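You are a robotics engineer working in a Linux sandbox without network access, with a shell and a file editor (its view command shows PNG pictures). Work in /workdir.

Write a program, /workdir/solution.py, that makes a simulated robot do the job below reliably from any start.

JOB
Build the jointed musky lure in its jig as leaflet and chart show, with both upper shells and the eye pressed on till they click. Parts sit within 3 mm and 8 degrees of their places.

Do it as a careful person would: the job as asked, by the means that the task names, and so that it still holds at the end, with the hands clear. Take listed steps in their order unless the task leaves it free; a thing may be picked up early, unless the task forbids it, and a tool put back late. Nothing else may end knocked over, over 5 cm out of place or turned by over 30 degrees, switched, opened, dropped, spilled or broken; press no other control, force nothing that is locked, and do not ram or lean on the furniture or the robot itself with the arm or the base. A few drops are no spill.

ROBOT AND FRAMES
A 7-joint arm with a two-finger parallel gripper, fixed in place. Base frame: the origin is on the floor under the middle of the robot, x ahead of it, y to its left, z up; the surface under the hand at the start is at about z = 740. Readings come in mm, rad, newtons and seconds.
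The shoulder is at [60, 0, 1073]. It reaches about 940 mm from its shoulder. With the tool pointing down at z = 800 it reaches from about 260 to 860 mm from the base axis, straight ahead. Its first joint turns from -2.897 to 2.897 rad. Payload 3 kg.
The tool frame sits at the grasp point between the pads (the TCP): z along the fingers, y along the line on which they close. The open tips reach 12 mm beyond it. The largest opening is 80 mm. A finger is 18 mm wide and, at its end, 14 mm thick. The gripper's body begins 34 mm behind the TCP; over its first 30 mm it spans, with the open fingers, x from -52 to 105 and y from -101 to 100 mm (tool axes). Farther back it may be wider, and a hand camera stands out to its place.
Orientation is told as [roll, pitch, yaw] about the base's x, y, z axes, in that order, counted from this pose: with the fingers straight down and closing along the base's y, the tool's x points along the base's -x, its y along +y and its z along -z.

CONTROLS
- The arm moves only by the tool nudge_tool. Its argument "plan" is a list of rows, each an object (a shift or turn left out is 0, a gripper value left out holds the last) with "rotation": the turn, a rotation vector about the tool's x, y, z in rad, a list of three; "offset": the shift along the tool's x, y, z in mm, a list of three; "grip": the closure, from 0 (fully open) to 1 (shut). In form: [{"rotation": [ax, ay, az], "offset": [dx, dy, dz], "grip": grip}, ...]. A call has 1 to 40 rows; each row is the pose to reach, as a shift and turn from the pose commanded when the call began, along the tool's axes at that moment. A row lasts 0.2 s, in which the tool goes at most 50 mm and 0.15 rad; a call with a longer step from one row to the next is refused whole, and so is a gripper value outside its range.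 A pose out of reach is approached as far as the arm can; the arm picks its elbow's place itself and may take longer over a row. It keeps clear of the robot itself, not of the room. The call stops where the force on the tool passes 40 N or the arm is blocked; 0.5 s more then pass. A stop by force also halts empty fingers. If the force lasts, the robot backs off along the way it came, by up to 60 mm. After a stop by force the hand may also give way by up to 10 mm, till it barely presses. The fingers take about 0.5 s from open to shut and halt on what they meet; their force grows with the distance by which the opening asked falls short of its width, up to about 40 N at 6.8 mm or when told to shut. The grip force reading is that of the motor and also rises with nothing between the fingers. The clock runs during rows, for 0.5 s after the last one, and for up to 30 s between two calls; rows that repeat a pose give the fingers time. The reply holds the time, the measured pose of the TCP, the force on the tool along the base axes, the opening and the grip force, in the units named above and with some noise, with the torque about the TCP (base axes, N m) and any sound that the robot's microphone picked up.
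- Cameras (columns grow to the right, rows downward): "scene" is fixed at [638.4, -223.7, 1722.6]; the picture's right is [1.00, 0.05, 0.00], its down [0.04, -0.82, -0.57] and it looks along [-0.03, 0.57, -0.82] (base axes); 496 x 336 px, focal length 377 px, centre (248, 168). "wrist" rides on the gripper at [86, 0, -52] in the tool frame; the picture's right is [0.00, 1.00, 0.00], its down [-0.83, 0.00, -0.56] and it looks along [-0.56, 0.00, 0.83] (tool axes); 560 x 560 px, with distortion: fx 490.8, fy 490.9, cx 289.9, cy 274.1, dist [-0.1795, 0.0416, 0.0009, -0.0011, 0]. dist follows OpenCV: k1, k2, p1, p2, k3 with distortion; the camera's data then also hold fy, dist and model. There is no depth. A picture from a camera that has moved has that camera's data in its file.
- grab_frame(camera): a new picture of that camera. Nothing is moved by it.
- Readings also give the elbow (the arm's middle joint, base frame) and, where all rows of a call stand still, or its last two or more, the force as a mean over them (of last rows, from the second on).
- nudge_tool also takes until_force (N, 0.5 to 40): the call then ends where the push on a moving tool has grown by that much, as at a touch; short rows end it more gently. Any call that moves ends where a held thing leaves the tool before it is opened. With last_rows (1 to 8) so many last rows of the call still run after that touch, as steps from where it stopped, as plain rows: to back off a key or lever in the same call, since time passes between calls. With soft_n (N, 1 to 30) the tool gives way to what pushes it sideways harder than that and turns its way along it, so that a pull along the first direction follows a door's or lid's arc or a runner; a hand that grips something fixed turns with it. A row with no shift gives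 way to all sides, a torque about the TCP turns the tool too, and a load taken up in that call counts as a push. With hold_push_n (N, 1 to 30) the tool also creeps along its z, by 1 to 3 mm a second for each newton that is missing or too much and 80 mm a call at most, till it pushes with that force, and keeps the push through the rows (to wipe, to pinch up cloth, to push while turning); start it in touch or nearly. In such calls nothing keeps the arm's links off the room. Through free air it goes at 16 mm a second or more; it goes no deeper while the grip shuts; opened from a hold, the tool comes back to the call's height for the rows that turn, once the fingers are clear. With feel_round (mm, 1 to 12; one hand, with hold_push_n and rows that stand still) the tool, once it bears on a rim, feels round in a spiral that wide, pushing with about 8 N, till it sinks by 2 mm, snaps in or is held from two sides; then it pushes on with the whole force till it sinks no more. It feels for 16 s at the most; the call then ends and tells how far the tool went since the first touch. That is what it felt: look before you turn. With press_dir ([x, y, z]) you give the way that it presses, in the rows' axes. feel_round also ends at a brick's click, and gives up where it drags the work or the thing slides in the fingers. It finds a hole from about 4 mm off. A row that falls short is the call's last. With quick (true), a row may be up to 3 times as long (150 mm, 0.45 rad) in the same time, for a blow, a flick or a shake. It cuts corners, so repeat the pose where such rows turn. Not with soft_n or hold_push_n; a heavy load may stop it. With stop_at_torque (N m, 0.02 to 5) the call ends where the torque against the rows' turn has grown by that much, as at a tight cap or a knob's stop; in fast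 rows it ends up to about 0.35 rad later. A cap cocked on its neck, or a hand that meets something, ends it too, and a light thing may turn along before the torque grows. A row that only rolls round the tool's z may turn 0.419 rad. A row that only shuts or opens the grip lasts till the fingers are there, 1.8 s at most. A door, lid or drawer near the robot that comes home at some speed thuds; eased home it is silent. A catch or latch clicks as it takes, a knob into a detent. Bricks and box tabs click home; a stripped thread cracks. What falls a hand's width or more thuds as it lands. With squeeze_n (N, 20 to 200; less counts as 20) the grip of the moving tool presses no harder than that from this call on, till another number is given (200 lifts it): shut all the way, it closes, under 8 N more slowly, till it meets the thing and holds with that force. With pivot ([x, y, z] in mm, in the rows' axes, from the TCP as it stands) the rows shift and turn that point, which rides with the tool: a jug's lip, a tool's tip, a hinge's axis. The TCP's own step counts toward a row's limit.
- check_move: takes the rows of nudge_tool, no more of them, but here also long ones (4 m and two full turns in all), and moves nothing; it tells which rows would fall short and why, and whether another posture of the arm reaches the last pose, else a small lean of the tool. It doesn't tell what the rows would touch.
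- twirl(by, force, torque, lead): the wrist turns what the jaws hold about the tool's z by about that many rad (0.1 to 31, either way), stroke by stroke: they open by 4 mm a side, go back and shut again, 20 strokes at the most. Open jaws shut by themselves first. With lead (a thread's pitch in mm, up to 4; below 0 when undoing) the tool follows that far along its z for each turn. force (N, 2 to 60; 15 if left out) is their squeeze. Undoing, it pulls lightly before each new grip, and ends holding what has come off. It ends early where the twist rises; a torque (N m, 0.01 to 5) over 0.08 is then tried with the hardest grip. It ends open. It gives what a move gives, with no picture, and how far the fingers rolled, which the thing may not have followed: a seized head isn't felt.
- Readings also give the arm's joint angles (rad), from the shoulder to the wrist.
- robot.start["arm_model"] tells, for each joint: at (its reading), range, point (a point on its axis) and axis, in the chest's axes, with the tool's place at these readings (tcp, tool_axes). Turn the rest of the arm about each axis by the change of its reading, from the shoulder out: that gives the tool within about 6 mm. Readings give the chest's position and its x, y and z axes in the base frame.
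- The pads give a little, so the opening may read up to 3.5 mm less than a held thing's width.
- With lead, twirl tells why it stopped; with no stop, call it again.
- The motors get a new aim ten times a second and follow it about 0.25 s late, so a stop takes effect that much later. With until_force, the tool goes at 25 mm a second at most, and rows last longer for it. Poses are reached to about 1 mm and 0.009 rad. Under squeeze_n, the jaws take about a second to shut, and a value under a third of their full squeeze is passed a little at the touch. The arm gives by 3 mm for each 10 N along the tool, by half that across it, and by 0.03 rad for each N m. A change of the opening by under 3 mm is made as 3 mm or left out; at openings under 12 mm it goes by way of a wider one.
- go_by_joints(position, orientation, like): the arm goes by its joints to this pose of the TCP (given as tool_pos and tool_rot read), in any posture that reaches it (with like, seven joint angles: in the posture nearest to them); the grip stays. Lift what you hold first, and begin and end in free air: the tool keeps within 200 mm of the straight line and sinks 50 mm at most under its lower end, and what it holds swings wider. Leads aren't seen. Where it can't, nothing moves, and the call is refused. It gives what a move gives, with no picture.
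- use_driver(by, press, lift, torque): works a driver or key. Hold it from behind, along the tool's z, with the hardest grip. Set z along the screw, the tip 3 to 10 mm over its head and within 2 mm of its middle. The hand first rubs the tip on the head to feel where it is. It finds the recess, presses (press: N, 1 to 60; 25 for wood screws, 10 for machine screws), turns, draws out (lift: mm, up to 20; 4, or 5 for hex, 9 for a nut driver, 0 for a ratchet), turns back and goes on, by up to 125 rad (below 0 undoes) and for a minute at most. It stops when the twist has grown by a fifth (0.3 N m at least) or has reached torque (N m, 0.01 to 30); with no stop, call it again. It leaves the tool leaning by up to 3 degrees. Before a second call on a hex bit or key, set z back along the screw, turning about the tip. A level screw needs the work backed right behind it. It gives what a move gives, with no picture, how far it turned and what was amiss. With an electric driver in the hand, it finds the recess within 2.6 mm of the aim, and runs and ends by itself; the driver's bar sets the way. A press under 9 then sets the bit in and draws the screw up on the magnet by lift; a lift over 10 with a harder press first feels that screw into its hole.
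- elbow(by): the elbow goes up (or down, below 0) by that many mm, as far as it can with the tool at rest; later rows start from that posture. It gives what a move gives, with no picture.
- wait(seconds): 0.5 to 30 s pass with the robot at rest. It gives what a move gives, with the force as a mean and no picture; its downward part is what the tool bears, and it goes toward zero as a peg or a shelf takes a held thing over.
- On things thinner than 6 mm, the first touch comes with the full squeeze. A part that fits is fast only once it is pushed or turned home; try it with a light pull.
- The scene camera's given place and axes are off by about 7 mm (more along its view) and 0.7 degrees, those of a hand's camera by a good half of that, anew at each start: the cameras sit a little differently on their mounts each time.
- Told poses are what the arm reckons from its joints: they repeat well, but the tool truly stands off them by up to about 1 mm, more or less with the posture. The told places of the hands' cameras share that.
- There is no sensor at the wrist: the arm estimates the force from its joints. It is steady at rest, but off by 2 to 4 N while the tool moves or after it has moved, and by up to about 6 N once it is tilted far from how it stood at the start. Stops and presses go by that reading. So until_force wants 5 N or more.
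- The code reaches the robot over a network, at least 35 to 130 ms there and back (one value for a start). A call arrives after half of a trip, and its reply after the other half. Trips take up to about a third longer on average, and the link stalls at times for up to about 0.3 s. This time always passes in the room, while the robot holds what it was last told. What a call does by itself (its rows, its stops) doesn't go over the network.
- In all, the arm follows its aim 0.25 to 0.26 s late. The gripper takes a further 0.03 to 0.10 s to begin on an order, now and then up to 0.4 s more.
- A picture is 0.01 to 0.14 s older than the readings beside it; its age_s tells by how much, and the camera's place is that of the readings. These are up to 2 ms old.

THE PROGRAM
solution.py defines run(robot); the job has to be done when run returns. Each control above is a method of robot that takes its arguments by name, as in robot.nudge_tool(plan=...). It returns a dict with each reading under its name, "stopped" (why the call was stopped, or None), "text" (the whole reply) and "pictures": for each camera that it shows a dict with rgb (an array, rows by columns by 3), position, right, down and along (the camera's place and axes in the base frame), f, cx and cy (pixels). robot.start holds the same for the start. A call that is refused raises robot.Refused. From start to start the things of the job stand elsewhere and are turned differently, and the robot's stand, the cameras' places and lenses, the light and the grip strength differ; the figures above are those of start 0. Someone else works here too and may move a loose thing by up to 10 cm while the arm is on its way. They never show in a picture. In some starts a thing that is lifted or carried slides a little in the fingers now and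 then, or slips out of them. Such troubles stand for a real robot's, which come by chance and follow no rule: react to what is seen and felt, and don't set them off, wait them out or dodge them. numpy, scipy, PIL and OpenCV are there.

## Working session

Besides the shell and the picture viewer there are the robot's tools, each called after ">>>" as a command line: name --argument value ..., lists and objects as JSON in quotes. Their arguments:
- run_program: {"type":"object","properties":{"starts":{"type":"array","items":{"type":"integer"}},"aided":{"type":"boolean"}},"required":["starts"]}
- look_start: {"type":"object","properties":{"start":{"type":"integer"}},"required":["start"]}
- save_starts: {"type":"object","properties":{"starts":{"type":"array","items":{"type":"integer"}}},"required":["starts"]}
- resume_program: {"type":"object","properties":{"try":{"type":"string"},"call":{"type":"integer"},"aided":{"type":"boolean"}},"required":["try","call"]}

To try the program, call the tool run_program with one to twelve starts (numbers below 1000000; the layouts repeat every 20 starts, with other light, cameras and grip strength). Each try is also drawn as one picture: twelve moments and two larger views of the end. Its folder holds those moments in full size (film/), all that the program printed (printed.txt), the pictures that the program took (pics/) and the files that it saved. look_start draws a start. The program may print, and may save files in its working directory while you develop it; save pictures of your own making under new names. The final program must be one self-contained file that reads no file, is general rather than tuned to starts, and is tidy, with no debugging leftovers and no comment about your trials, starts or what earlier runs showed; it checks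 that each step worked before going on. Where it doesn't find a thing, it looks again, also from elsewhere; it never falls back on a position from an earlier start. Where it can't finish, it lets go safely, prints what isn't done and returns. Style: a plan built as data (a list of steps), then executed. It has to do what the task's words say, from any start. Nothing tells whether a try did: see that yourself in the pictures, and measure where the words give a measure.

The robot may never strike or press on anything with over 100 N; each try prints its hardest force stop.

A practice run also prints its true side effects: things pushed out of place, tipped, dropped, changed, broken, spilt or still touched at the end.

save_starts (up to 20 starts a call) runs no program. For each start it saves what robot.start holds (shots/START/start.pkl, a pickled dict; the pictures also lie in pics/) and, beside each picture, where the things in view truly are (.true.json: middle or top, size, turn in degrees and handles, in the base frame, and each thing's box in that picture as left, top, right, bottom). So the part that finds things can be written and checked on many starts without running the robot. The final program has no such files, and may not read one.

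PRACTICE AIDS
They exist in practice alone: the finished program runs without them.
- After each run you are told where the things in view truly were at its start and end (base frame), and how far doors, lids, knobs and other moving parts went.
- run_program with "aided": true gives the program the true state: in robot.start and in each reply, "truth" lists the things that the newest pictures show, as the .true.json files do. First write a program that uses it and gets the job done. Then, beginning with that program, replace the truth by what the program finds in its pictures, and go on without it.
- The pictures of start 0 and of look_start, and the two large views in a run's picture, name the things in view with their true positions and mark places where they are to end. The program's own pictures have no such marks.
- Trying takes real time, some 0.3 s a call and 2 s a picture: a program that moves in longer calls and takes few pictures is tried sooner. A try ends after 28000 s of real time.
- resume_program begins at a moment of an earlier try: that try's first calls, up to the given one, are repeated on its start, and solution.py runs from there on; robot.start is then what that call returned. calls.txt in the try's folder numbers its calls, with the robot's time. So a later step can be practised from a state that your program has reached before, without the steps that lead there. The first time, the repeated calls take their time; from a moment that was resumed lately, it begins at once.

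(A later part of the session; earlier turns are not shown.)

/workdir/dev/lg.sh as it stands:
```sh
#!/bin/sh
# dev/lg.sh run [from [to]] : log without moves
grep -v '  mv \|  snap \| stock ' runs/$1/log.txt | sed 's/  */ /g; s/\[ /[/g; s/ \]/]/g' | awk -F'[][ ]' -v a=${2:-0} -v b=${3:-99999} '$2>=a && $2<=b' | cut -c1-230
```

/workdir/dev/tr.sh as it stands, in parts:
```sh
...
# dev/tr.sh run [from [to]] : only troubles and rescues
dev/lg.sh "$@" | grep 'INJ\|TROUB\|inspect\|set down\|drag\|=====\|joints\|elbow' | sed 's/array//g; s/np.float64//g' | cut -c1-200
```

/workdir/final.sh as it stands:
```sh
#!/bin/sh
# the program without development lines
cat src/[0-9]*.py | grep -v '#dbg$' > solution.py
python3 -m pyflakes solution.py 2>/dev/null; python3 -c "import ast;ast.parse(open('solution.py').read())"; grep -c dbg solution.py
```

View /workdir/dev/m1010.png

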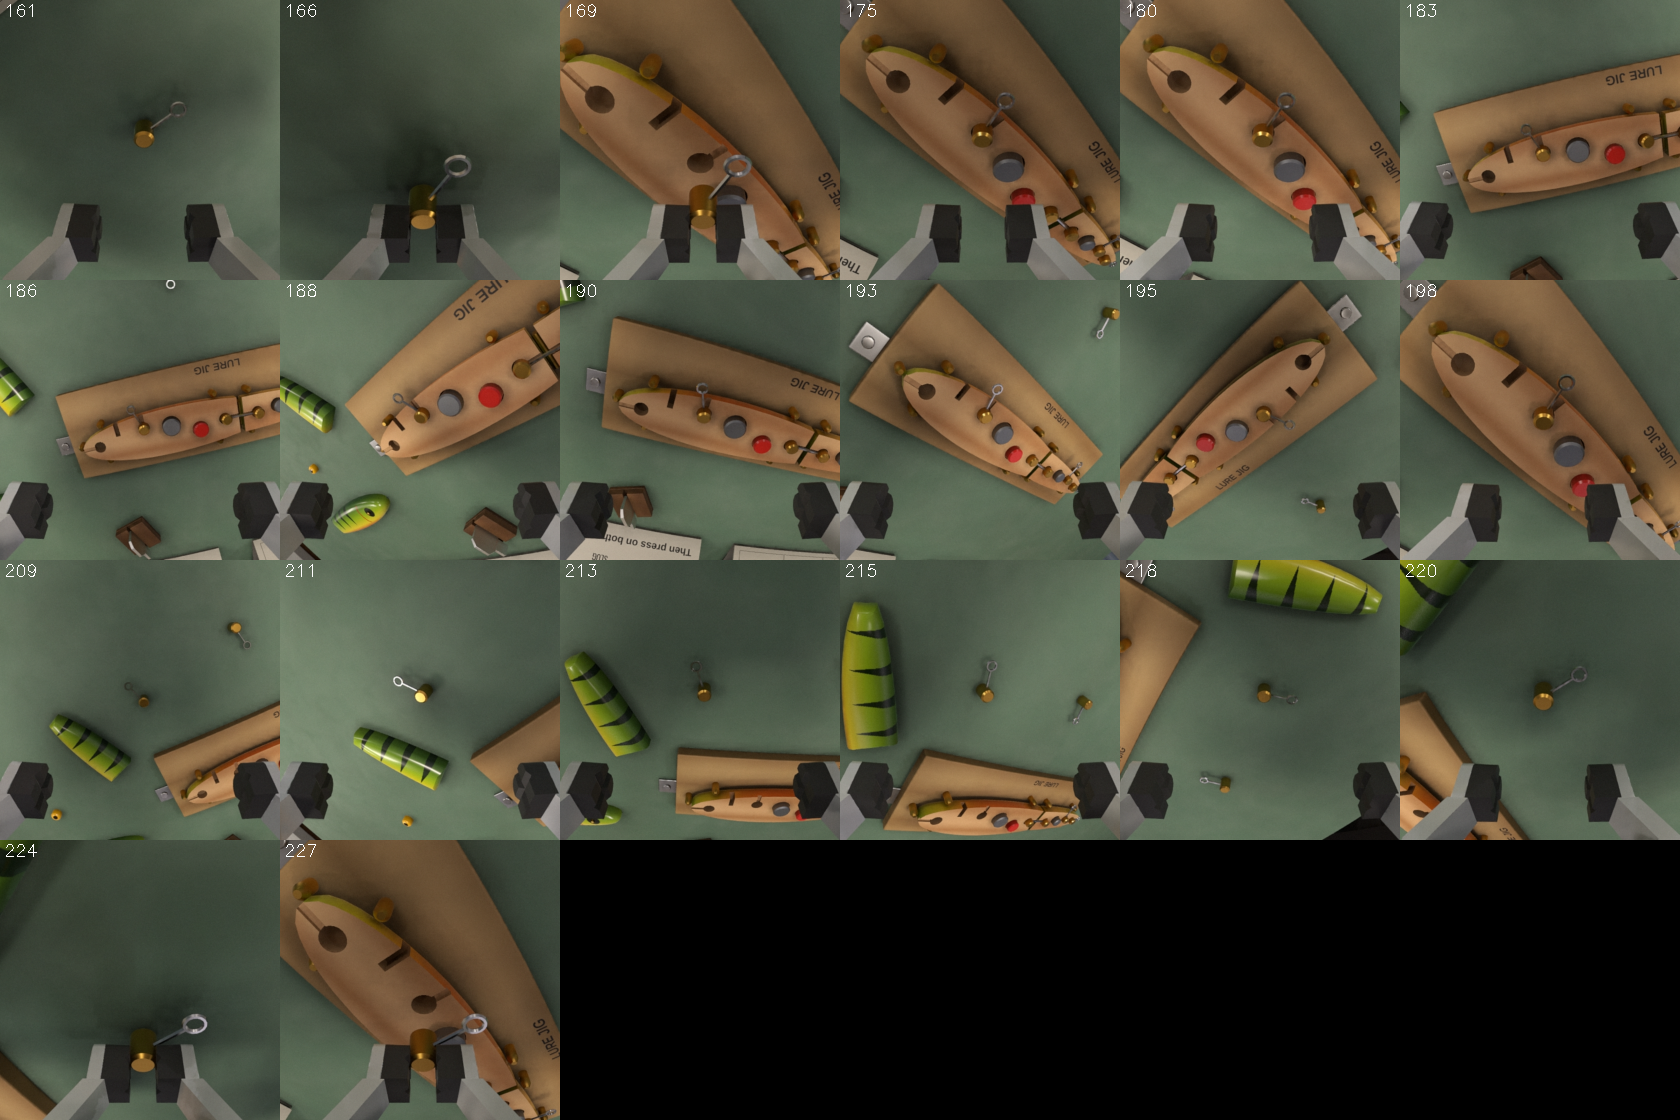

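```bash
cd /workdir; python3 - <<'EOF'
import cv2,numpy as np
P='runs/027_start1010/pics/%d_wrist.png'
import glob
after=[int(f.split('/')[-1][:3]) for f in sorted(glob.glob('runs/027_start1010/pics/*_wrist.png'))]
a=[x for x in after if x>227][0]
t=[]
for n,(x,y) in ((175,(300,240)),(180,(300,240)),(193,(295,245)),(a,(300,240))):
    im=cv2.resize(cv2.imread(P%n)[y-80:y+80,x-80:x+80],(320,320),interpolation=cv2.INTER_CUBIC); cv2.putText(im,str(n),(4,16),0,0.55,(255,255,255),1); t.append(im)
cv2.imwrite('dev/m1010.png',np.hstack(t))
EOF
grep -n -i "#.*\(start\|trial\|run\|earlier\|tuned\|layout\|debug\|todo\|seen in\)" solution.py; grep -n -i '""".*\(trial\|earlier\|tuned\|layout\|debug\)' solution.py; grep -n "print(\|sleep\|import " solution.py; cmp solution.py dev/final_026.py && echo same; awk 'length>135' solution.py | wc -l
```

```text
1384:        self.drags = []          # the tool's poses at the start of earlier drags
8:from dataclasses import dataclass, field, replace
9:from functools import cache, lru_cache
10:from itertools import combinations, product
11:from operator import itemgetter
13:import cv2
14:import numpy as np
15:from scipy.optimize import least_squares
16:from scipy.spatial import ConvexHull, cKDTree
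17:from scipy.spatial.transform import Rotation
485:        corners = np.vstack([self.footprint(v) for v in views])
491:            (left, top), (right, bottom) = np.sort(self.cells(self.footprint(view)), 0)[[0, -1]].astype(int)
509:    def footprint(view):
1939:                print(f'Trying again: {trouble}.')
1964:                print(f'The hand is not yet clear: {reason}.')
1975:        print(f"Stopped: {reason}. Not done: {', '.join(step.part for step in todo)}.")
1978:        print('The lure is built.')
same
1
```

View /workdir/dev/m1010.png

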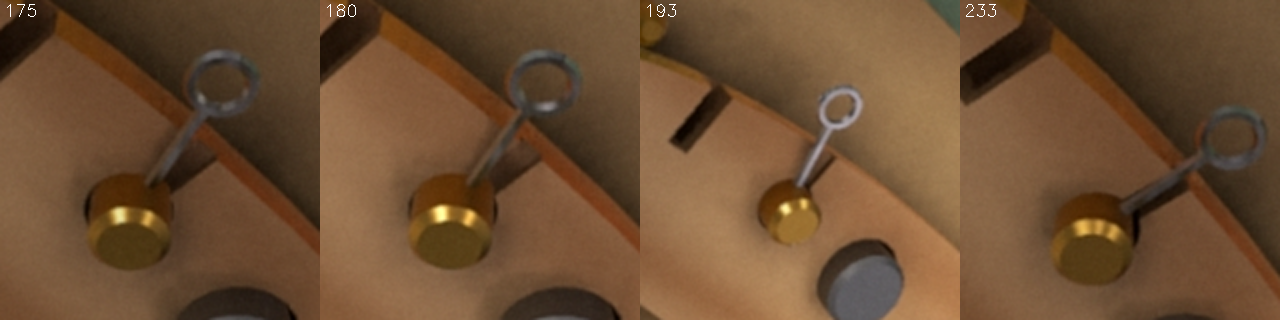

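```bash
cd /workdir; ./build.sh dev/dbg.py; sed -n '/def approach/,/def free_spot/p' src/6_job.py | grep -v '#dbg$' | head -110
```

```text
    def approach(self, step, thing):
        """Ends above a part that two looks in a row have shown at the same place."""
        faced = False
        for _ in range(6):
            thing, grasp = self.choose(step, [thing] if thing else self.candidates(step.part))
            sideways = thing.name == 'block with lip' and not faced
            if sideways:
                flipped = thing.pose @ inv(LIP_IN_BLOCK) @ level(yaw=PI) @ LIP_IN_BLOCK
                seen = best_fit([self.side_view(thing.pose)], [(thing.name, thing.pose), (thing.name, flipped)], 5, 0.1)
            else:
                self.travel(thing.pose @ grasp.tool @ pose((0, 0, -LOOK)), max(grasp.opening, 36))
                seen = self.close_look(thing)
            if seen.quality < (FAINT if thing.fallen or thing.name == 'diving lip' else CLEAR):
                self.miss(thing)
                raise Trouble(f'the {thing.part} is not where it was')
            steady = apart(seen.pose, thing.pose) < 3.5 and angle_between(seen.pose, thing.pose) < 0.2
            thing.pose, faced = seen.pose, faced or sideways
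            if steady and not sideways:
                return thing, grasp
        self.miss(thing)
        raise Trouble(f'the {thing.part} does not lie still')

    def grip(self, thing, grasp):
        """Takes the part, sees how it sits in the fingers, and lifts it."""
        arm, goal = self.arm, thing.pose @ grasp.tool
        self.miss(thing)
        arm.line(goal @ pose((0, 0, -32)), opening=grasp.opening)
        arm.line(goal @ pose((0, 0, -20)), goal, step=5, until_force=10)
        if norm((arm.tool - goal)[:3, 3]) > 3:
            raise Trouble('the fingers met something')
        if thing.fallen and fingertip_height(goal, grasp.opening) < TABLE + 1.6:
            arm.line(raised(goal, -4), step=1, until_force=6)
            arm.line(raised(arm.tool, 0.5))
        arm.open(0)
        guess = arm.tool @ inv(grasp.tool)
        askew = 0 if grasp.direct or 'shell' not in thing.part else abs(guess[:3, 0] @ arm.tool[:3, 1])
        seen = Thing(thing.part, guess)
        if not thing.fallen:
            seen = best_fit([arm.snap()], [(thing.part, level(*guess[:2, 3], thing.pose[2, 3], yaw_of(guess)))],
                            *play(thing.part, 3 + 25 * askew, 0.06 + 1.2 * askew))
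        if thing.part == 'diving lip' and seen.quality < FAINT:   # nothing else is as thin, so the opening tells
            seen = Thing(thing.part, guess)
        slack = 3.7 + grasp.width * (0.25 if thing.fallen else askew)
        right_width = max(1.5, grasp.width - slack) < arm.opening < grasp.width + 1.5 + 2 * thing.fallen
        if not right_width or grasp.direct and seen.quality < FAINT:
            arm.open(grasp.opening)
            raise Trouble(f'the {thing.part} is not in the fingers')
        if thing.name == 'block with lip':
            self.loose.append(Thing('block', thing.pose @ inv(LIP_IN_BLOCK)))
        self.lip_in_block &= thing.part != 'diving lip'
        self.held, self.width = Thing(thing.part, inv(arm.tool) @ seen.pose, seen.quality), arm.opening + PADS_GIVE
        self.lost, self.source = None, seen.pose
        if not arm.line(raised(arm.tool, 20), step=7):
            raise Trouble('the lift was stopped')

    def drag(self, thing):
        """Draws a part out into the open, with the shut fingertips on top of it."""
        self.miss(thing)
        plan = best_drag(thing, near(self.obstacles(), thing.pose, 300), self.drags)
        if plan:
            start, move = plan
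            self.drags.append(start)
            self.travel(raised(start, 30), 0)
            self.arm.line(raised(start, -3), step=3, until_force=5)
            pressed = raised(self.arm.tool, -3)
            self.arm.line(pressed, step=1.5)
            self.arm.line(pose(move) @ pressed, step=4, until_force=20)
            self.lost = Thing(thing.name, pose(0.8 * move) @ thing.pose)

    def free_spot(self, tool, part, shunned):
```

>>> run_program --starts '[1010,1016,87,88,89,90,91,92]' --aided true

```text
start 1010: the program ran to its end; ended at 407 s after 251 calls; force stops 0; side effects: none; picture: runs/028_start1010/film.png
truly, at the start (base frame, mm): lower head shell middle [292.0, 605.0, 749.0], turned -45.0 degrees; lower tail shell middle [308.0, 783.0, 749.0], turned -111.0 degrees; wire hanger middle [456.0, 265.0, 748.0], turned 61.0 degrees; wire hanger middle [215.0, 709.0, 748.0], turned 123.0 degrees; wire hanger middle [474.0, 661.0, 748.0], turned -32.0 degrees; wire hanger middle [283.0, 518.0, 748.0], turned -107.0 degrees; joint link middle [485.0, 582.0, 748.0], turned -167.0 degrees; large ballast slug middle [672.0, 466.0, 748.0], turned 130.0 degrees; small ballast slug middle [770.0, 327.0, 748.0], turned 83.0 degrees; rattle chamber middle [517.0, 240.0, 748.0], turned -10.0 degrees; diving lip middle [766.0, 423.0, 763.0], turned -23.0 degrees; upper head shell middle [855.0, 213.0, 751.0], turned 141.0 degrees; upper tail shell middle [650.0, 143.0, 749.0], turned 69.0 degrees; glass eye middle [786.0, 128.0, 745.0], turned 162.0 degrees
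truly, at the end (base frame, mm): lower head shell middle [603.0, 352.0, 761.0], turned -45.0 degrees; lower tail shell middle [497.0, 458.0, 761.0], turned -45.0 degrees; wire hanger middle [663.0, 293.0, 769.0], turned -45.0 degrees; wire hanger middle [598.0, 325.0, 769.0], turned -135.0 degrees; wire hanger middle [477.0, 453.0, 769.0], turned -134.0 degrees; wire hanger middle [462.0, 491.0, 769.0], turned 136.0 degrees; joint link middle [538.0, 418.0, 769.0], turned 135.0 degrees; diving lip middle [613.0, 296.0, 770.0], turned -44.0 degrees; upper head shell middle [603.0, 352.0, 781.0], turned -45.0 degrees; upper tail shell middle [497.0, 458.0, 779.0], turned -45.0 degrees; glass eye middle [640.0, 315.0, 793.0], turned 179.0 degrees; slotted block middle [764.0, 418.0, 747.0], turned -23.0 degrees; lure chart middle [944.0, 465.0, 873.0], turned -44.0 degrees; leaflet middle [606.0, 798.0, 873.0], turned -44.0 degrees
The lure is built.

start 1016: the program ran to its end; ended at 501 s after 314 calls; force stops 0; side effects: none; picture: runs/028_start1016/film.png
truly, at the start (base frame, mm): lower head shell middle [243.0, 474.0, 749.0], turned -19.0 degrees; lower tail shell middle [244.0, 745.0, 749.0], turned -126.0 degrees; wire hanger middle [635.0, 572.0, 748.0], turned -148.0 degrees; wire hanger middle [544.0, 532.0, 748.0], turned -115.0 degrees; joint link middle [586.0, 477.0, 748.0], turned 144.0 degrees; large ballast slug middle [638.0, 498.0, 748.0], turned 116.0 degrees; small ballast slug middle [930.0, 153.0, 748.0], turned -10.0 degrees; rattle chamber middle [724.0, 223.0, 748.0], turned -6.0 degrees; diving lip middle [682.0, 430.0, 763.0], turned -63.0 degrees; upper head shell middle [629.0, 132.0, 751.0], turned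 179.0 degrees; upper tail shell middle [826.0, 184.0, 749.0], turned 12.0 degrees; glass eye middle [752.0, -13.0, 745.0], turned 159.0 degrees; slotted block middle [678.0, 427.0, 747.0], turned -63.0 degrees
truly, at the end (base frame, mm): lower head shell middle [603.0, 352.0, 761.0], turned -45.0 degrees; lower tail shell middle [496.0, 459.0, 761.0], turned -45.0 degrees; wire hanger middle [599.0, 324.0, 769.0], turned -134.0 degrees; wire hanger middle [661.0, 294.0, 769.0], turned -44.0 degrees; wire hanger middle [462.0, 492.0, 769.0], turned 136.0 degrees; wire hanger middle [477.0, 454.0, 769.0], turned -132.0 degrees; joint link middle [537.0, 419.0, 769.0], turned 135.0 degrees; diving lip middle [612.0, 295.0, 770.0], turned -44.0 degrees; upper head shell middle [603.0, 352.0, 781.0], turned -45.0 degrees; upper tail shell middle [496.0, 459.0, 779.0], turned -45.0 degrees; glass eye middle [640.0, 315.0, 793.0], turned -172.0 degrees; slotted block middle [678.0, 427.0, 747.0], turned -63.0 degrees; leaflet middle [626.0, 802.0, 873.0], turned -48.0 degrees
Trying again: the lower head shell has slid in the fingers.
Trying again: the part has slipped from the fingers.
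The lure is built.

start 87: the program ran to its end; ended at 352 s after 207 calls; force stops 0; side effects: none; picture: runs/028_start87/film.png
truly, at the start (base frame, mm): lower head shell middle [186.0, 701.0, 749.0], turned -45.0 degrees; lower tail shell middle [87.0, 664.0, 749.0], turned -25.0 degrees; wire hanger middle [342.0, 702.0, 748.0], turned -112.0 degrees; joint link middle [458.0, 647.0, 748.0], turned 82.0 degrees; large ballast slug middle [357.0, 450.0, 748.0], turned -21.0 degrees; small ballast slug middle [633.0, 355.0, 748.0], turned -178.0 degrees; rattle chamber middle [689.0, 329.0, 748.0], turned -34.0 degrees; diving lip middle [589.0, 572.0, 763.0], turned -61.0 degrees; upper head shell middle [490.0, 266.0, 751.0], turned 127.0 degrees; upper tail shell middle [758.0, 227.0, 749.0], turned 113.0 degrees; glass eye middle [525.0, 591.0, 745.0], turned -79.0 degrees
truly, at the end (base frame, mm): lower head shell middle [498.0, 458.0, 761.0], turned -45.0 degrees; lower tail shell middle [391.0, 565.0, 761.0], turned -45.0 degrees; wire hanger middle [356.0, 598.0, 769.0], turned 136.0 degrees; wire hanger middle [372.0, 560.0, 769.0], turned -134.0 degrees; wire hanger middle [492.0, 430.0, 769.0], turned -131.0 degrees; joint link middle [432.0, 525.0, 769.0], turned -45.0 degrees; large ballast slug middle [483.0, 463.0, 769.0], turned -21.0 degrees; small ballast slug middle [399.0, 553.0, 769.0], turned -133.0 degrees; rattle chamber middle [469.0, 493.0, 769.0], turned -4.0 degrees; diving lip middle [589.0, 572.0, 763.0], turned -61.0 degrees; upper head shell middle [490.0, 266.0, 751.0], turned 127.0 degrees; upper tail shell middle [758.0, 227.0, 749.0], turned 113.0 degrees; glass eye middle [525.0, 591.0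, 745.0], turned -79.0 degrees; slotted block middle [584.0, 570.0, 747.0], turned -61.0 degrees; lure chart middle [831.0, 566.0, 873.0], turned -40.0 degrees; leaflet middle [503.0, 895.0, 873.0], turned -51.0 degrees
Trying again: the small slug is not where it was.
Stopped: the small slug is not to be seen. Not done: wire hanger, diving lip, upper tail shell, upper head shell, glass eye.

start 88: the program ran to its end; ended at 536 s after 320 calls; force stops 2, the hardest at 43 N; side effects: none; picture: runs/028_start88/film.png
truly, at the start (base frame, mm): lower head shell middle [277.0, 808.0, 749.0], turned -43.0 degrees; lower tail shell middle [416.0, 713.0, 749.0], turned -41.0 degrees; wire hanger middle [261.0, 373.0, 748.0], turned 158.0 degrees; wire hanger middle [264.0, 513.0, 748.0], turned 37.0 degrees; wire hanger middle [293.0, 696.0, 748.0], turned 53.0 degrees; wire hanger middle [195.0, 491.0, 748.0], turned 62.0 degrees; joint link middle [684.0, 476.0, 748.0], turned 135.0 degrees; large ballast slug middle [510.0, 639.0, 748.0], turned 153.0 degrees; small ballast slug middle [552.0, 235.0, 748.0], turned 112.0 degrees; rattle chamber middle [749.0, 243.0, 748.0], turned 83.0 degrees; diving lip middle [712.0, 376.0, 763.0], turned -47.0 degrees; upper head shell middle [656.0, 97.0, 751.0], turned 94.0 degrees; upper tail shell middle [851.0, 151.0, 749.0], turned 172.0 degrees
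truly, at the end (base frame, mm): lower head shell middle [567.0, 387.0, 761.0], turned -45.0 degrees; lower tail shell middle [461.0, 494.0, 761.0], turned -44.0 degrees; wire hanger middle [426.0, 527.0, 769.0], turned 136.0 degrees; wire hanger middle [626.0, 329.0, 769.0], turned -44.0 degrees; wire hanger middle [441.0, 488.0, 769.0], turned -133.0 degrees; wire hanger middle [563.0, 360.0, 769.0], turned -136.0 degrees; joint link middle [502.0, 454.0, 769.0], turned 133.0 degrees; diving lip middle [577.0, 331.0, 770.0], turned -43.0 degrees; upper head shell middle [567.0, 387.0, 781.0], turned -45.0 degrees; upper tail shell middle [461.0, 494.0, 779.0], turned -45.0 degrees; glass eye middle [604.0, 351.0, 793.0], turned -46.0 degrees; slotted block middle [708.0, 372.0, 747.0], turned -47.0 degrees; leaflet middle [587.0, 802.0, 873.0], turned -44.0 degrees; lure chart middle [910.0, 497.0, 873.0], turned -42.0 degrees
Trying again: the lower tail shell is not where it was.
The lure is built.

start 89: the program ran to its end; ended at 457 s after 272 calls; force stops 0; side effects: none; picture: runs/028_start89/film.png
truly, at the start (base frame, mm): lower head shell middle [207.0, 690.0, 749.0], turned -53.0 degrees; lower tail shell middle [99.0, 568.0, 749.0], turned 71.0 degrees; wire hanger middle [401.0, 678.0, 748.0], turned -135.0 degrees; wire hanger middle [522.0, 633.0, 748.0], turned -112.0 degrees; joint link middle [356.0, 404.0, 748.0], turned 41.0 degrees; large ballast slug middle [570.0, 568.0, 748.0], turned -88.0 degrees; small ballast slug middle [752.0, 389.0, 748.0], turned -120.0 degrees; rattle chamber middle [551.0, 492.0, 748.0], turned -166.0 degrees; diving lip middle [644.0, 422.0, 763.0], turned -13.0 degrees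; upper head shell middle [511.0, 145.0, 751.0], turned 109.0 degrees; upper tail shell middle [773.0, 158.0, 749.0], turned 20.0 degrees; glass eye middle [712.0, 376.0, 745.0], turned 179.0 degrees
truly, at the end (base frame, mm): lower head shell middle [497.0, 458.0, 761.0], turned -45.0 degrees; lower tail shell middle [390.0, 565.0, 761.0], turned -44.0 degrees; wire hanger middle [371.0, 559.0, 769.0], turned -127.0 degrees; wire hanger middle [355.0, 597.0, 769.0], turned 136.0 degrees; wire hanger middle [555.0, 400.0, 769.0], turned -45.0 degrees; wire hanger middle [492.0, 431.0, 769.0], turned -135.0 degrees; joint link middle [431.0, 524.0, 769.0], turned -45.0 degrees; diving lip middle [506.0, 402.0, 770.0], turned -45.0 degrees; upper head shell middle [497.0, 458.0, 781.0], turned -45.0 degrees; upper tail shell middle [390.0, 565.0, 779.0], turned -45.0 degrees; glass eye middle [534.0, 422.0, 793.0], turned -164.0 degrees; slotted block middle [643.0, 417.0, 747.0], turned -13.0 degrees; leaflet middle [540.0, 886.0, 873.0], turned -33.0 degrees; lure chart middle [860.0, 561.0, 873.0], turned -46.0 degrees
Trying again: the wire hanger has slid in the fingers.
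Trying again: the fingers met something.
The lure is built.

start 90: the program ran to its end; ended at 421 s after 273 calls; force stops 0; side effects: none; picture: runs/028_start90/film.png
truly, at the start (base frame, mm): lower head shell middle [292.0, 605.0, 749.0], turned -45.0 degrees; lower tail shell middle [308.0, 783.0, 749.0], turned -111.0 degrees; wire hanger middle [456.0, 265.0, 748.0], turned 61.0 degrees; joint link middle [485.0, 582.0, 748.0], turned -167.0 degrees; large ballast slug middle [672.0, 466.0, 748.0], turned 130.0 degrees; small ballast slug middle [770.0, 327.0, 748.0], turned 83.0 degrees; rattle chamber middle [517.0, 240.0, 748.0], turned -10.0 degrees; diving lip middle [766.0, 423.0, 763.0], turned -23.0 degrees; upper head shell middle [855.0, 213.0, 751.0], turned 141.0 degrees; upper tail shell middle [650.0, 143.0, 749.0], turned 69.0 degrees; glass eye middle [786.0, 128.0, 745.0], turned 162.0 degrees
truly, at the end (base frame, mm): lower head shell middle [604.0, 351.0, 761.0], turned -45.0 degrees; lower tail shell middle [496.0, 459.0, 761.0], turned -45.0 degrees; wire hanger middle [662.0, 293.0, 769.0], turned -45.0 degrees; wire hanger middle [477.0, 454.0, 769.0], turned -133.0 degrees; wire hanger middle [600.0, 323.0, 769.0], turned -133.0 degrees; wire hanger middle [461.0, 491.0, 769.0], turned 136.0 degrees; joint link middle [537.0, 418.0, 769.0], turned 135.0 degrees; diving lip middle [613.0, 295.0, 770.0], turned -45.0 degrees; upper head shell middle [604.0, 351.0, 781.0], turned -45.0 degrees; upper tail shell middle [496.0, 459.0, 779.0], turned -44.0 degrees; glass eye middle [641.0, 315.0, 793.0], turned 179.0 degrees; slotted block middle [764.0, 418.0, 747.0], turned -23.0 degrees; lure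 chart middle [944.0, 465.0, 873.0], turned -44.0 degrees; leaflet middle [606.0, 798.0, 873.0], turned -44.0 degrees
Trying again: the upper tail shell has slid in the fingers.
The lure is built.

start 91: the program ran to its end; ended at 427 s after 276 calls; force stops 0; side effects: none; picture: runs/028_start91/film.png
truly, at the start (base frame, mm): lower head shell middle [282.0, 710.0, 749.0], turned 166.0 degrees; lower tail shell middle [199.0, 424.0, 749.0], turned -110.0 degrees; wire hanger middle [418.0, 259.0, 748.0], turned -119.0 degrees; wire hanger middle [588.0, 463.0, 748.0], turned 85.0 degrees; wire hanger middle [346.0, 366.0, 748.0], turned -165.0 degrees; wire hanger middle [355.0, 441.0, 748.0], turned -178.0 degrees; joint link middle [500.0, 597.0, 748.0], turned 123.0 degrees; large ballast slug middle [532.0, 247.0, 748.0], turned -28.0 degrees; small ballast slug middle [724.0, 472.0, 748.0], turned 112.0 degrees; rattle chamber middle [571.0, 534.0, 748.0], turned 176.0 degrees; diving lip middle [664.0, 445.0, 763.0], turned -30.0 degrees; upper head shell middle [805.0, 271.0, 751.0], turned -35.0 degrees; upper tail shell middle [638.0, 59.0, 749.0], turned 5.0 degrees; glass eye middle [875.0, 163.0, 745.0], turned -164.0 degrees
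truly, at the end (base frame, mm): lower head shell middle [568.0, 388.0, 761.0], turned -45.0 degrees; lower tail shell middle [460.0, 494.0, 761.0], turned -45.0 degrees; wire hanger middle [563.0, 360.0, 769.0], turned -135.0 degrees; wire hanger middle [627.0, 330.0, 769.0], turned -45.0 degrees; wire hanger middle [426.0, 527.0, 769.0], turned 136.0 degrees; wire hanger middle [441.0, 489.0, 769.0], turned -133.0 degrees; joint link middle [501.0, 454.0, 769.0], turned 137.0 degrees; diving lip middle [578.0, 332.0, 770.0], turned -44.0 degrees; upper head shell middle [568.0, 388.0, 781.0], turned -45.0 degrees; upper tail shell middle [460.0, 494.0, 779.0], turned -45.0 degrees; glass eye middle [605.0, 351.0, 793.0], turned -149.0 degrees; slotted block middle [661.0, 441.0, 747.0], turned -30.0 degrees; leaflet middle [595.0, 777.0, 873.0], turned -52.0 degrees; lure chart middle [936.0, 476.0, 873.0], turned -46.0 degrees
Trying again: the lower head shell is not where it was.
Trying again: the lower head shell has slid in the fingers.
The lure is built.

start 92: the program ran to its end; ended at 432 s after 254 calls; force stops 0; side effects: none; picture: runs/028_start92/film.png
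truly, at the start (base frame, mm): lower head shell middle [242.0, 570.0, 749.0], turned 45.0 degrees; lower tail shell middle [380.0, 623.0, 749.0], turned -47.0 degrees; wire hanger middle [307.0, 720.0, 748.0], turned 91.0 degrees; wire hanger middle [380.0, 531.0, 748.0], turned -18.0 degrees; wire hanger middle [434.0, 719.0, 748.0], turned -10.0 degrees; wire hanger middle [343.0, 776.0, 748.0], turned 18.0 degrees; joint link middle [515.0, 610.0, 748.0], turned 154.0 degrees; large ballast slug middle [421.0, 379.0, 748.0], turned 123.0 degrees; small ballast slug middle [830.0, 309.0, 748.0], turned 46.0 degrees; rattle chamber middle [615.0, 472.0, 748.0], turned 118.0 degrees; diving lip middle [754.0, 322.0, 763.0], turned -68.0 degrees; upper head shell middle [805.0, 101.0, 751.0], turned 178.0 degrees; upper tail shell middle [577.0, 228.0, 749.0], turned 131.0 degrees; glass eye middle [744.0, 200.0, 745.0], turned -147.0 degrees
truly, at the end (base frame, mm): lower head shell middle [603.0, 352.0, 761.0], turned -45.0 degrees; lower tail shell middle [496.0, 458.0, 761.0], turned -45.0 degrees; wire hanger middle [476.0, 454.0, 769.0], turned -137.0 degrees; wire hanger middle [462.0, 490.0, 769.0], turned 137.0 degrees; wire hanger middle [598.0, 324.0, 769.0], turned -135.0 degrees; wire hanger middle [662.0, 294.0, 769.0], turned -44.0 degrees; joint link middle [538.0, 418.0, 769.0], turned 135.0 degrees; diving lip middle [612.0, 296.0, 770.0], turned -44.0 degrees; upper head shell middle [603.0, 352.0, 781.0], turned -45.0 degrees; upper tail shell middle [496.0, 458.0, 779.0], turned -44.0 degrees; glass eye middle [640.0, 315.0, 793.0], turned -131.0 degrees; slotted block middle [749.0, 320.0, 747.0], turned -68.0 degrees; lure chart middle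 [922.0, 449.0, 873.0], turned -45.0 degrees; leaflet middle [600.0, 806.0, 873.0], turned -52.0 degrees
The lure is built.
```

```bash
cd /workdir; grep -n "=====\|TROUBLE" runs/028_start87/log.txt | cut -c1-120; dev/lg.sh 028_start87 140 210 | head -70
```

```text
25:[22 37s] ===== lower tail shell
46:[36 64s] ===== lower head shell
67:[50 86s] ===== joint link
91:[64 108s] ===== rattle chamber
114:[78 128s] ===== small slug
137:[92 149s] ===== large slug
160:[106 167s] ===== wire hanger
184:[120 189s] ===== wire hanger
208:[134 210s] ===== wire hanger
232:[148 231s] ===== wire hanger
237:[150 237s] TROUBLE the small slug is not where it was
[140 218s] shut 10.5 11.61 0.73 [0.72 -0.54 -0.48] -2.23 | true [-0.6 1.2] dz 0.0 dyaw -4 tilt 1
[143 224s] in hand 0.69 0.73 [-0.03 0.01 -0.] 0.02 | true [-0.5 1.3] dz 0.1 dyaw -4 tilt 1
[143 224s] refit lower head shell 0.81 [0.16 -0.23] -0.05 | true [-0.5 0.4] dz 0.0 dyaw -0 tilt 0
[145 228s] proud 0.21 [-0.54 -0.25]
[148 231s] refit lower head shell 0.87 [-0.15 0.03] 0.02 | true [-0.7 0.4] dz 0.0 dyaw -0 tilt 0
[148 231s] wire 0.92 2.04
[148 231s] check wire hanger 0.75 [0.15 -0.58] 2.07 | true [-0.1 0.6] dz 0.0 dyaw -2 tilt 0
[148 231s] ===== wire hanger
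[148 231s] choose small slug [342.31 785.39] cost 4.98 direct False open 30.84 [0. 30. 184.81]
[150 237s] look small slug 0.21 moved [-7.09 3.6] 0.0 | true [-63.8 236.] dz -21.0 dyaw 133 tilt 0
[150 237s] TROUBLE the small slug is not where it was
[161 262s] inspect small slug small slug [342.31 785.39 740.] 0 4 -> None
[205 345s] Traceback (most recent call last):
```

```bash
cd /workdir; sed -n '/    def options/,/    def approach/p' src/6_job.py
```

```text
    def options(self, thing, grasps, *ignored):
        points = near(self.obstacles(thing, *ignored), thing.pose, 260)
        costed = [(g.cost + cost_of(thing.pose @ g.tool, g.opening, points), thing, g) for g in grasps]
        return [option for option in costed if option[0] < np.inf]

    def choose(self, step, things):
        """The best thing to take and the grasp on it: to set it in, to fetch it, or to clear the way to it."""
        options = [o for t in things if t.part == step.part and not t.fallen for o in self.options(t, direct_grasps(t.part))]
        options = sorted(options, key=cheapest)[:1 if step.part in ROUND_PARTS else None]
        options = [(cost + self.placing(step, g.tool, g.width)[0], t, g) for cost, t, g in options]
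        options = [o for o in options if o[0] < np.inf] or [o for t in things for o in self.options(t, indirect_grasps(t))]
        if not options:
            first, grasps = things[0], indirect_grasps(things[0])
            for other in sorted(self.loose, key=lambda t: apart(t.pose, first.pose))[1:4]:
                if not options and other.name in HOLDS and self.options(first, grasps, other):
                    options = self.options(other, indirect_grasps(other))
        if not options:
            self.drag(things[0])
            raise Trouble(f'there was no room to take the {things[0].part}')
        best = min(options, key=cheapest)  #dbg
        dbg('choose', best[1].name, best[1].pose[:2, 3], 'cost', best[0], 'direct', best[2].direct, 'open', best[2].opening, np.degrees(coordinates(best[1].pose @ best[2].tool)[3:]))  #dbg
        return min(options, key=cheapest)[1:]

    def close_look(self, thing):
        """The thing as a new picture from the present pose shows it."""
        views = [self.arm.snap()]
        if thing.fallen:
            return best_fit(views, [(thing.name, thing.pose)], 3, 0)
        hidden = [b for t in self.built[2:] + self.loose if t is not thing and apart(t.pose, thing.pose) < 150 for b in t.bodies()]
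        turn = 0 if thing.part in ROUND_PARTS else 0.06 if 'shell' in thing.part else 0.2
        seen = best_fit(views, [(thing.name, thing.pose)], 6, turn, hidden)
        if thing.name == 'wire hanger':
            T, plain = wire_direction(views, seen.pose)
            if plain > SURE and angle_between(T, seen.pose) > 0.1:
                seen = best_fit(views, [(thing.name, T)], 2, 0.05, hidden)
        return seen

    def approach(self, step, thing):
```

```bash
cd /workdir; grep -n " stock " runs/028_start87/log.txt | sed 's/  */ /g; s/array//g; s/np.float64//g' | cut -c1-900; cat src/3_find.py
```

```text
24:[22 37s] stock [('upper tail shell', ([758., 227.]), 0.96), ('upper head shell', ([490., 266.]), 0.93), ('lower tail shell', ([ 87., 665.]), 0.89), ('lower head shell', ([185., 702.]), 0.88), ('block with lip', ([588., 572.]), 0.64), ('joint link', ([457., 648.]), 0.77), ('wire hanger', ([ 772., -247.]), 0.24), ('wire hanger', ([1084., 74.]), 0.29), ('wire hanger', ([346., 714.]), 0.72), ('wire hanger', ([319., 734.]), 0.69), ('wire hanger', ([214., 779.]), 0.73), ('wire hanger', ([350., 799.]), 0.74), ('rattle chamber', ([688., 329.]), 0.84), ('glass eye', ([525., 592.]), 0.9), ('small slug', ([633., 355.]), 0.79), ('large slug', ([357., 451.]), 0.75), ('small slug', ([342., 785.]), 0.44)]
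241:[153 245s] stock [('wire hanger', ([350., 799.]), 0.74)]
265:[175 305s] stock [('upper tail shell', ([758., 228.]), 0.96), ('upper head shell', ([490., 267.]), 0.94), ('block with lip', ([588., 572.]), 0.65), ('wire hanger', ([349., 799.]), 0.75), ('glass eye', ([525., 592.]), 0.88), ('small slug', ([342., 785.]), 0.4)]
278:[187 321s] stock [('upper head shell', ([490., 267.]), 0.91), ('glass eye', ([524., 592.]), 0.89)]
297:[205 345s] stock [('upper tail shell', ([758., 228.]), 0.96), ('block with lip', ([588., 572.]), 0.72), ('wire hanger', ([350., 799.]), 0.74), ('glass eye', ([525., 592.]), 0.91)]
# ---------------------------------------------------------------- finding things on the table

FAINT = 0.35          # a fit of less quality than this shows nothing
CLEAR = 0.42          # the least quality of a fit in a close look
SURE = 0.55           # a fit of more quality than this leaves no doubt


def chroma(image):
    log = np.log(image + 6)
    return np.stack([log[..., 0] - log[..., 1], log[..., 2] - log[..., 1]], -1)


def table_chroma(views):
    """The commonest colour in the pictures, which is the table's."""
    values = np.vstack([chroma(v.image[::4, ::4])[v.cover()[::4, ::4] > 0] for v in views])
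    middle = np.median(values, 0)
    for _ in range(5):
        middle = values[norm(values - middle, axis=1) < 0.12].mean(0)
    return middle


class Chart:
    """The pictures laid flat, at the height of the parts' middles, and sorted by colour."""

    def __init__(self, views, table_colour, cell=1.5):
        self.cell = cell
        corners = np.vstack([self.footprint(v) for v in views])
        self.low = corners.min(0)
        columns, rows = np.ceil((corners.max(0) - self.low) / cell).astype(int)
        self.grid = (np.stack(np.meshgrid(np.arange(columns), np.arange(rows)), -1) * cell + self.low).astype(np.float32)
        total, weight = np.zeros((rows, columns, 3), np.float32), np.zeros((rows, columns), np.float32)
        for view in views:
            (left, top), (right, bottom) = np.sort(self.cells(self.footprint(view)), 0)[[0, -1]].astype(int)
            window = np.s_[top:bottom, left:right]
            local = apply(inv(view.camera), np.dstack([self.grid[window], np.full(weight[window].shape, TABLE + 8)]))
            at = view.pixels(local.astype(np.float32))
            inside = np.minimum(cv2.distanceTransform(view.cover(margin=12), cv2.DIST_L2, 3), 30)
            w = lookup(inside, at) ** 2 * (local[..., 2] > 30) * (300 / norm(local, axis=-1)) ** 10
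            total[window] += lookup(view.image, at) * w[..., None]
            weight[window] += w
        self.seen = weight > 0
        self.inner = cv2.erode(self.seen.astype(np.uint8), disc(4))
        image = cv2.GaussianBlur(total / np.maximum(weight, 1e-30)[..., None], (0, 0), 0.7)
        red, blue = np.moveaxis(chroma(image) - table_colour, -1, 0)
        self.red, self.blue = red, blue
        self.warm = self.seen & ((red > 0.24) | (blue < -0.25))
        self.gray = self.seen & ~self.warm & (red + blue > 0.18)
        self.table = self.seen & ~self.warm & ~self.gray

    @staticmethod
    def footprint(view):
        rays = np.array([[x, y, 1] for x in (-0.72, 0, 0.72) for y in (-0.72, 0.72)]) @ view.camera[:3, :3].T
        eye = view.camera[:3, 3]
        spots = eye[:2] + rays[:, :2] * (eye[2] - TABLE) / np.maximum(-rays[:, 2:], 0.05)
        return np.clip(spots, SHOULDER[:2] - 1100, SHOULDER[:2] + 1100)

    def cells(self, points):
        return (np.asarray(points)[..., :2] - self.low) / self.cell

    def blobs(self, mask, least, most=np.inf, close=0):
        """The connected patches of a mask whose area lies within the limits, as index arrays."""
        mask = mask.astype(np.uint8)
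        if close:
            mask = cv2.morphologyEx(mask, cv2.MORPH_CLOSE, np.ones((close, close), np.uint8))
        count, labels, stats, _ = cv2.connectedComponentsWithStats(mask)
        for i in range(1, count):
            left, top, width, height, area = stats[i]
            if least <= area * self.cell ** 2 <= most:
                rows, columns = np.nonzero(labels[top:top + height, left:left + width] == i)
                yield rows + top, columns + left

    def shows(self, thing):
        """The share of a thing that lies well within the pictures."""
        return lookup(self.inner, self.cells(solid([thing])), cv2.INTER_NEAREST).mean()

    def around(self, blob, free, width=9.0):
        """The share of table in what was seen of a patch's surroundings."""
        pad = int(width / self.cell)
        top, left = max(blob[0].min() - pad, 0), max(blob[1].min() - pad, 0)
        window = np.s_[top:blob[0].max() + pad + 1, left:blob[1].max() + pad + 1]
        return (self.table & free)[window].sum() / max((self.seen & free)[window].sum() - len(blob[0]), 1)

    def shade(self, things, views, margin):
        """The cells behind which these things stand in any of the views."""
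        mask = np.zeros(self.seen.shape, np.uint8)
        for thing in things:
            for view in facing(views, thing.pose, 3) or views[:1]:
                eye = view.camera[:3, 3]
                for body in thing.shape.bodies:
                    ray = apply(thing.pose, body) - eye
                    spots = eye + ray * (TABLE + 8 - eye[2]) / np.minimum(ray[:, 2:], -10)
                    cv2.fillConvexPoly(mask, cv2.convexHull(self.cells(spots).round().astype(np.int32)), 1)
        return cv2.dilate(mask, disc(margin / self.cell)) > 0

    def match(self, outline, free, symmetry, count):
        """The places where a footprint covers coloured cells and has table all round it."""
        cell = 3 * self.cell
        signed = np.where(free, self.warm * 1.0 - self.table, 0).astype(np.float32)
        signed = cv2.resize(signed, None, fx=1 / 3, fy=1 / 3, interpolation=cv2.INTER_AREA)
        half = int(norm(outline[:, :2], axis=1).max() / cell) + 5
        best, best_yaw = np.full(signed.shape, -9.0), np.zeros(signed.shape)
        for yaw in np.linspace(0, symmetry, int(symmetry * half / 2), endpoint=False):
            inside = np.zeros((2 * half + 1,) * 2, np.uint8)
            corners = (apply(level(yaw=yaw), outline)[:, :2] / cell + half) * 16
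            cv2.fillConvexPoly(inside, cv2.convexHull(corners.astype(np.int32)), 1, shift=4)
            rim = cv2.dilate(inside, disc(3)) - cv2.dilate(inside, disc(1))
            inside = cv2.erode(inside, disc(1))
            score = cv2.filter2D(signed, -1, inside / inside.sum() - rim / rim.sum(), borderType=cv2.BORDER_CONSTANT)
            best_yaw[score > best] = yaw
            best = np.maximum(best, score)
        for _ in range(count):
            row, column = np.unravel_index(best.argmax(), best.shape)
            if best[row, column] < 1.3:
                return
            yield level(*self.low + cell * np.array([column, row]) + self.cell, TABLE, best_yaw[row, column])
            cv2.circle(best, (int(column), int(row)), int(45 / cell), -9, -1)


def disc(radius):
    return cv2.getStructuringElement(cv2.MORPH_ELLIPSE, (2 * int(round(radius)) + 1,) * 2)


def facing(views, T, count):
    """Those views, nearest first, that have a place in the picture."""
    shown = [v for v in views if lookup(v.cover(margin=8), v.project([T[:3, 3] + [0, 0, 8]]), cv2.INTER_NEAREST)[0]]
    return sorted(shown, key=lambda v: norm(v.camera[:3, 3] - T[:3, 3]))[:count]


@dataclass(eq=False)
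class Thing:
    name: str
    pose: np.ndarray
    quality: float = 1.0
    step: object = None   # the step by which it was set in

    @property
    def shape(self):
        return SHAPES[self.name]

    @property
    def part(self):
        return 'diving lip' if self.name == 'block with lip' else self.name

    @property
    def fallen(self):
        """Whether it lies otherwise than level on the table or, for the lip, in its block."""
        return self.name in HOLDS and not np.allclose(self.pose[2], [0, 0, 1, TABLE])

    def bodies(self):
        return [apply(self.pose, b) for b in self.shape.bodies]


def gap(a, b):
    """The level distance between two things; about 0 where they overlap."""
    return max(0, cKDTree(solid([a])[:, :2]).query(solid([b])[:, :2])[0].min() - 0.5)


def best_fit(views, guesses, shift, turn, hidden=(), count=2):
    """The best of some (name, pose) guesses, as a Thing, by the nearest `count` views."""
    views = facing(views, guesses[0][1], count) or views
    return max((Thing(name, *track(views, SHAPES[name], T, shift, turn, hidden)) for name, T in guesses),
               key=lambda thing: thing.quality)


def find_jig(chart, views):
    for T in chart.match(rectangle(-168, 168, -56, 56, 0), chart.seen, PI, 1):
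        T = T @ level(yaw=PI) if np.cos(yaw_of(T) + PI / 2 - bearing(T[:3, 3])) < 0 else T
        return [best_fit(views, [('jig', T @ level(0, 10, JIG_HEIGHT))], 8, 0.05)]
    return []


def find_big(chart, views, fixed, lip_in_block):
    """The loose shells and the lip's block."""
    seen, free = [], ~chart.shade(fixed, views, 3)
    for end, outline in (('head', HEAD), ('tail', TAIL)):
        for T in chart.match(shell_rim(outline, 0), free, 2 * PI, 3):
            middle = chart.cells(apply(T, levels(np.linspace(-35, 35, 15), [-8, 0, 8], [0])[:, :3, 3]))
            red, blue = lookup(chart.red, middle), lookup(chart.blue, middle)
            name = f"{'lower' if np.mean((red > 0.2) & (blue > -0.55)) > 0.5 else 'upper'} {end} shell"
            seen.append(best_fit(views, [(name, T), (name, T @ level(yaw=PI))], 8, 0.12))
        free &= ~chart.shade([t for t in seen if t.quality > 0.65], views, 3)
    for T in chart.match(rectangle(-24, 24, -24, 24, 0), free, PI / 2, 3):
        block = best_fit(views, [('block', T)], 8, 0.3)
        guesses = [('block with lip', block.pose @ level(yaw=k * PI / 2) @ LIP_IN_BLOCK) for k in range(4)]
        seen.append(best_fit(views, guesses, 2, 0.03) if lip_in_block else block)
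    found = []
    for thing in sorted(seen, key=lambda t: -t.quality):
        if thing.quality > 0.5 and chart.shows(thing) > 0.8 and not any(t.name == thing.name or gap(t, thing) < 1 for t in found):
            found.append(thing)
    return found


def find_small(chart, views, big):
    """The slugs, rattle, eye and brass barrels, as if they stood; one that lies fits poorly."""
    free = ~chart.shade(big, views, 4)
    hidden = [b for thing in big for b in thing.bodies()]
    gray = cv2.morphologyEx((chart.gray & free).astype(np.uint8), cv2.MORPH_OPEN, disc(2))
    found = []
    for mask in (chart.warm & free, gray):
        for blob in chart.blobs(mask, 50, 1900 if mask is gray else 1100):
            if chart.around(blob, free) < 0.55:
                continue
            red, blue = np.median(chart.red[blob]), np.median(chart.blue[blob])
            if mask is gray:
                names = ['small slug', 'large slug']
            else:
                names = ['rattle chamber'] if red + blue > 0.35 else ['barrel', 'glass eye']
            T = level(*chart.grid[blob].mean(0), TABLE)
            found.append(best_fit(views, [(name, T) for name in names], 10 if mask is gray else 5, 0, hidden))
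    wired = find_wires(views, [t for t in found if t.name == 'barrel'], hidden)
    return wired + [t for t in found if t.name != 'barrel' and all(gap(t, w) > 1 for w in wired)]


def find_wires(views, barrels, hidden):
    """Tells the barrels apart by their wires: the link joins two, and a hanger ends in a ring."""
    links, found = [], []
    for a, b in combinations(barrels, 2):
        if abs(apart(a.pose, b.pose) - 38) < 3:
            T = joining(a.pose, b.pose)
            merits = [best_of(v, wire(-11, 11), T @ levels([0], [0, -0.7, 0.7], [0]), v.cover()) for v in facing(views, T, 2) or views]
            links.append((np.max(merits), T, a, b))
    for merit, T, a, b in sorted(links, key=lambda link: -link[0])[:1]:
        if merit > 0.5:
            found.append(best_fit(views, [('joint link', T)], 1, 0.03))
            barrels = [t for t in barrels if t not in (a, b)]
    for barrel in barrels:
        T, _ = wire_direction(facing(views, barrel.pose, 2) or views, barrel.pose, hidden)
        found.append(best_fit(views, [('wire hanger', T)], 1, 0.03))
    return found


def wire_direction(views, barrel, hidden=()):
    """The pose of the hanger whose barrel stands so, and how well its wire shows."""
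    fans = [barrel @ levels([0], [0], yaw + np.radians(2.5) * steps_within(3)) for yaw in ALL_ROUND]
    points, scores = np.vstack(HANGER_WIRE.lines), []
    for view in views:
        mask = view.cover(hidden)
        shown = [lookup(mask, view.project(apply(fan[0], points)), cv2.INTER_NEAREST).mean() for fan in fans]
        scores.append(np.concatenate([best_of(view, HANGER_WIRE, fan, mask) * share ** 0.5 for fan, share in zip(fans, shown)]))
    scores = np.max(scores, 0)
    return np.vstack(fans)[scores.argmax()], scores.max()
```

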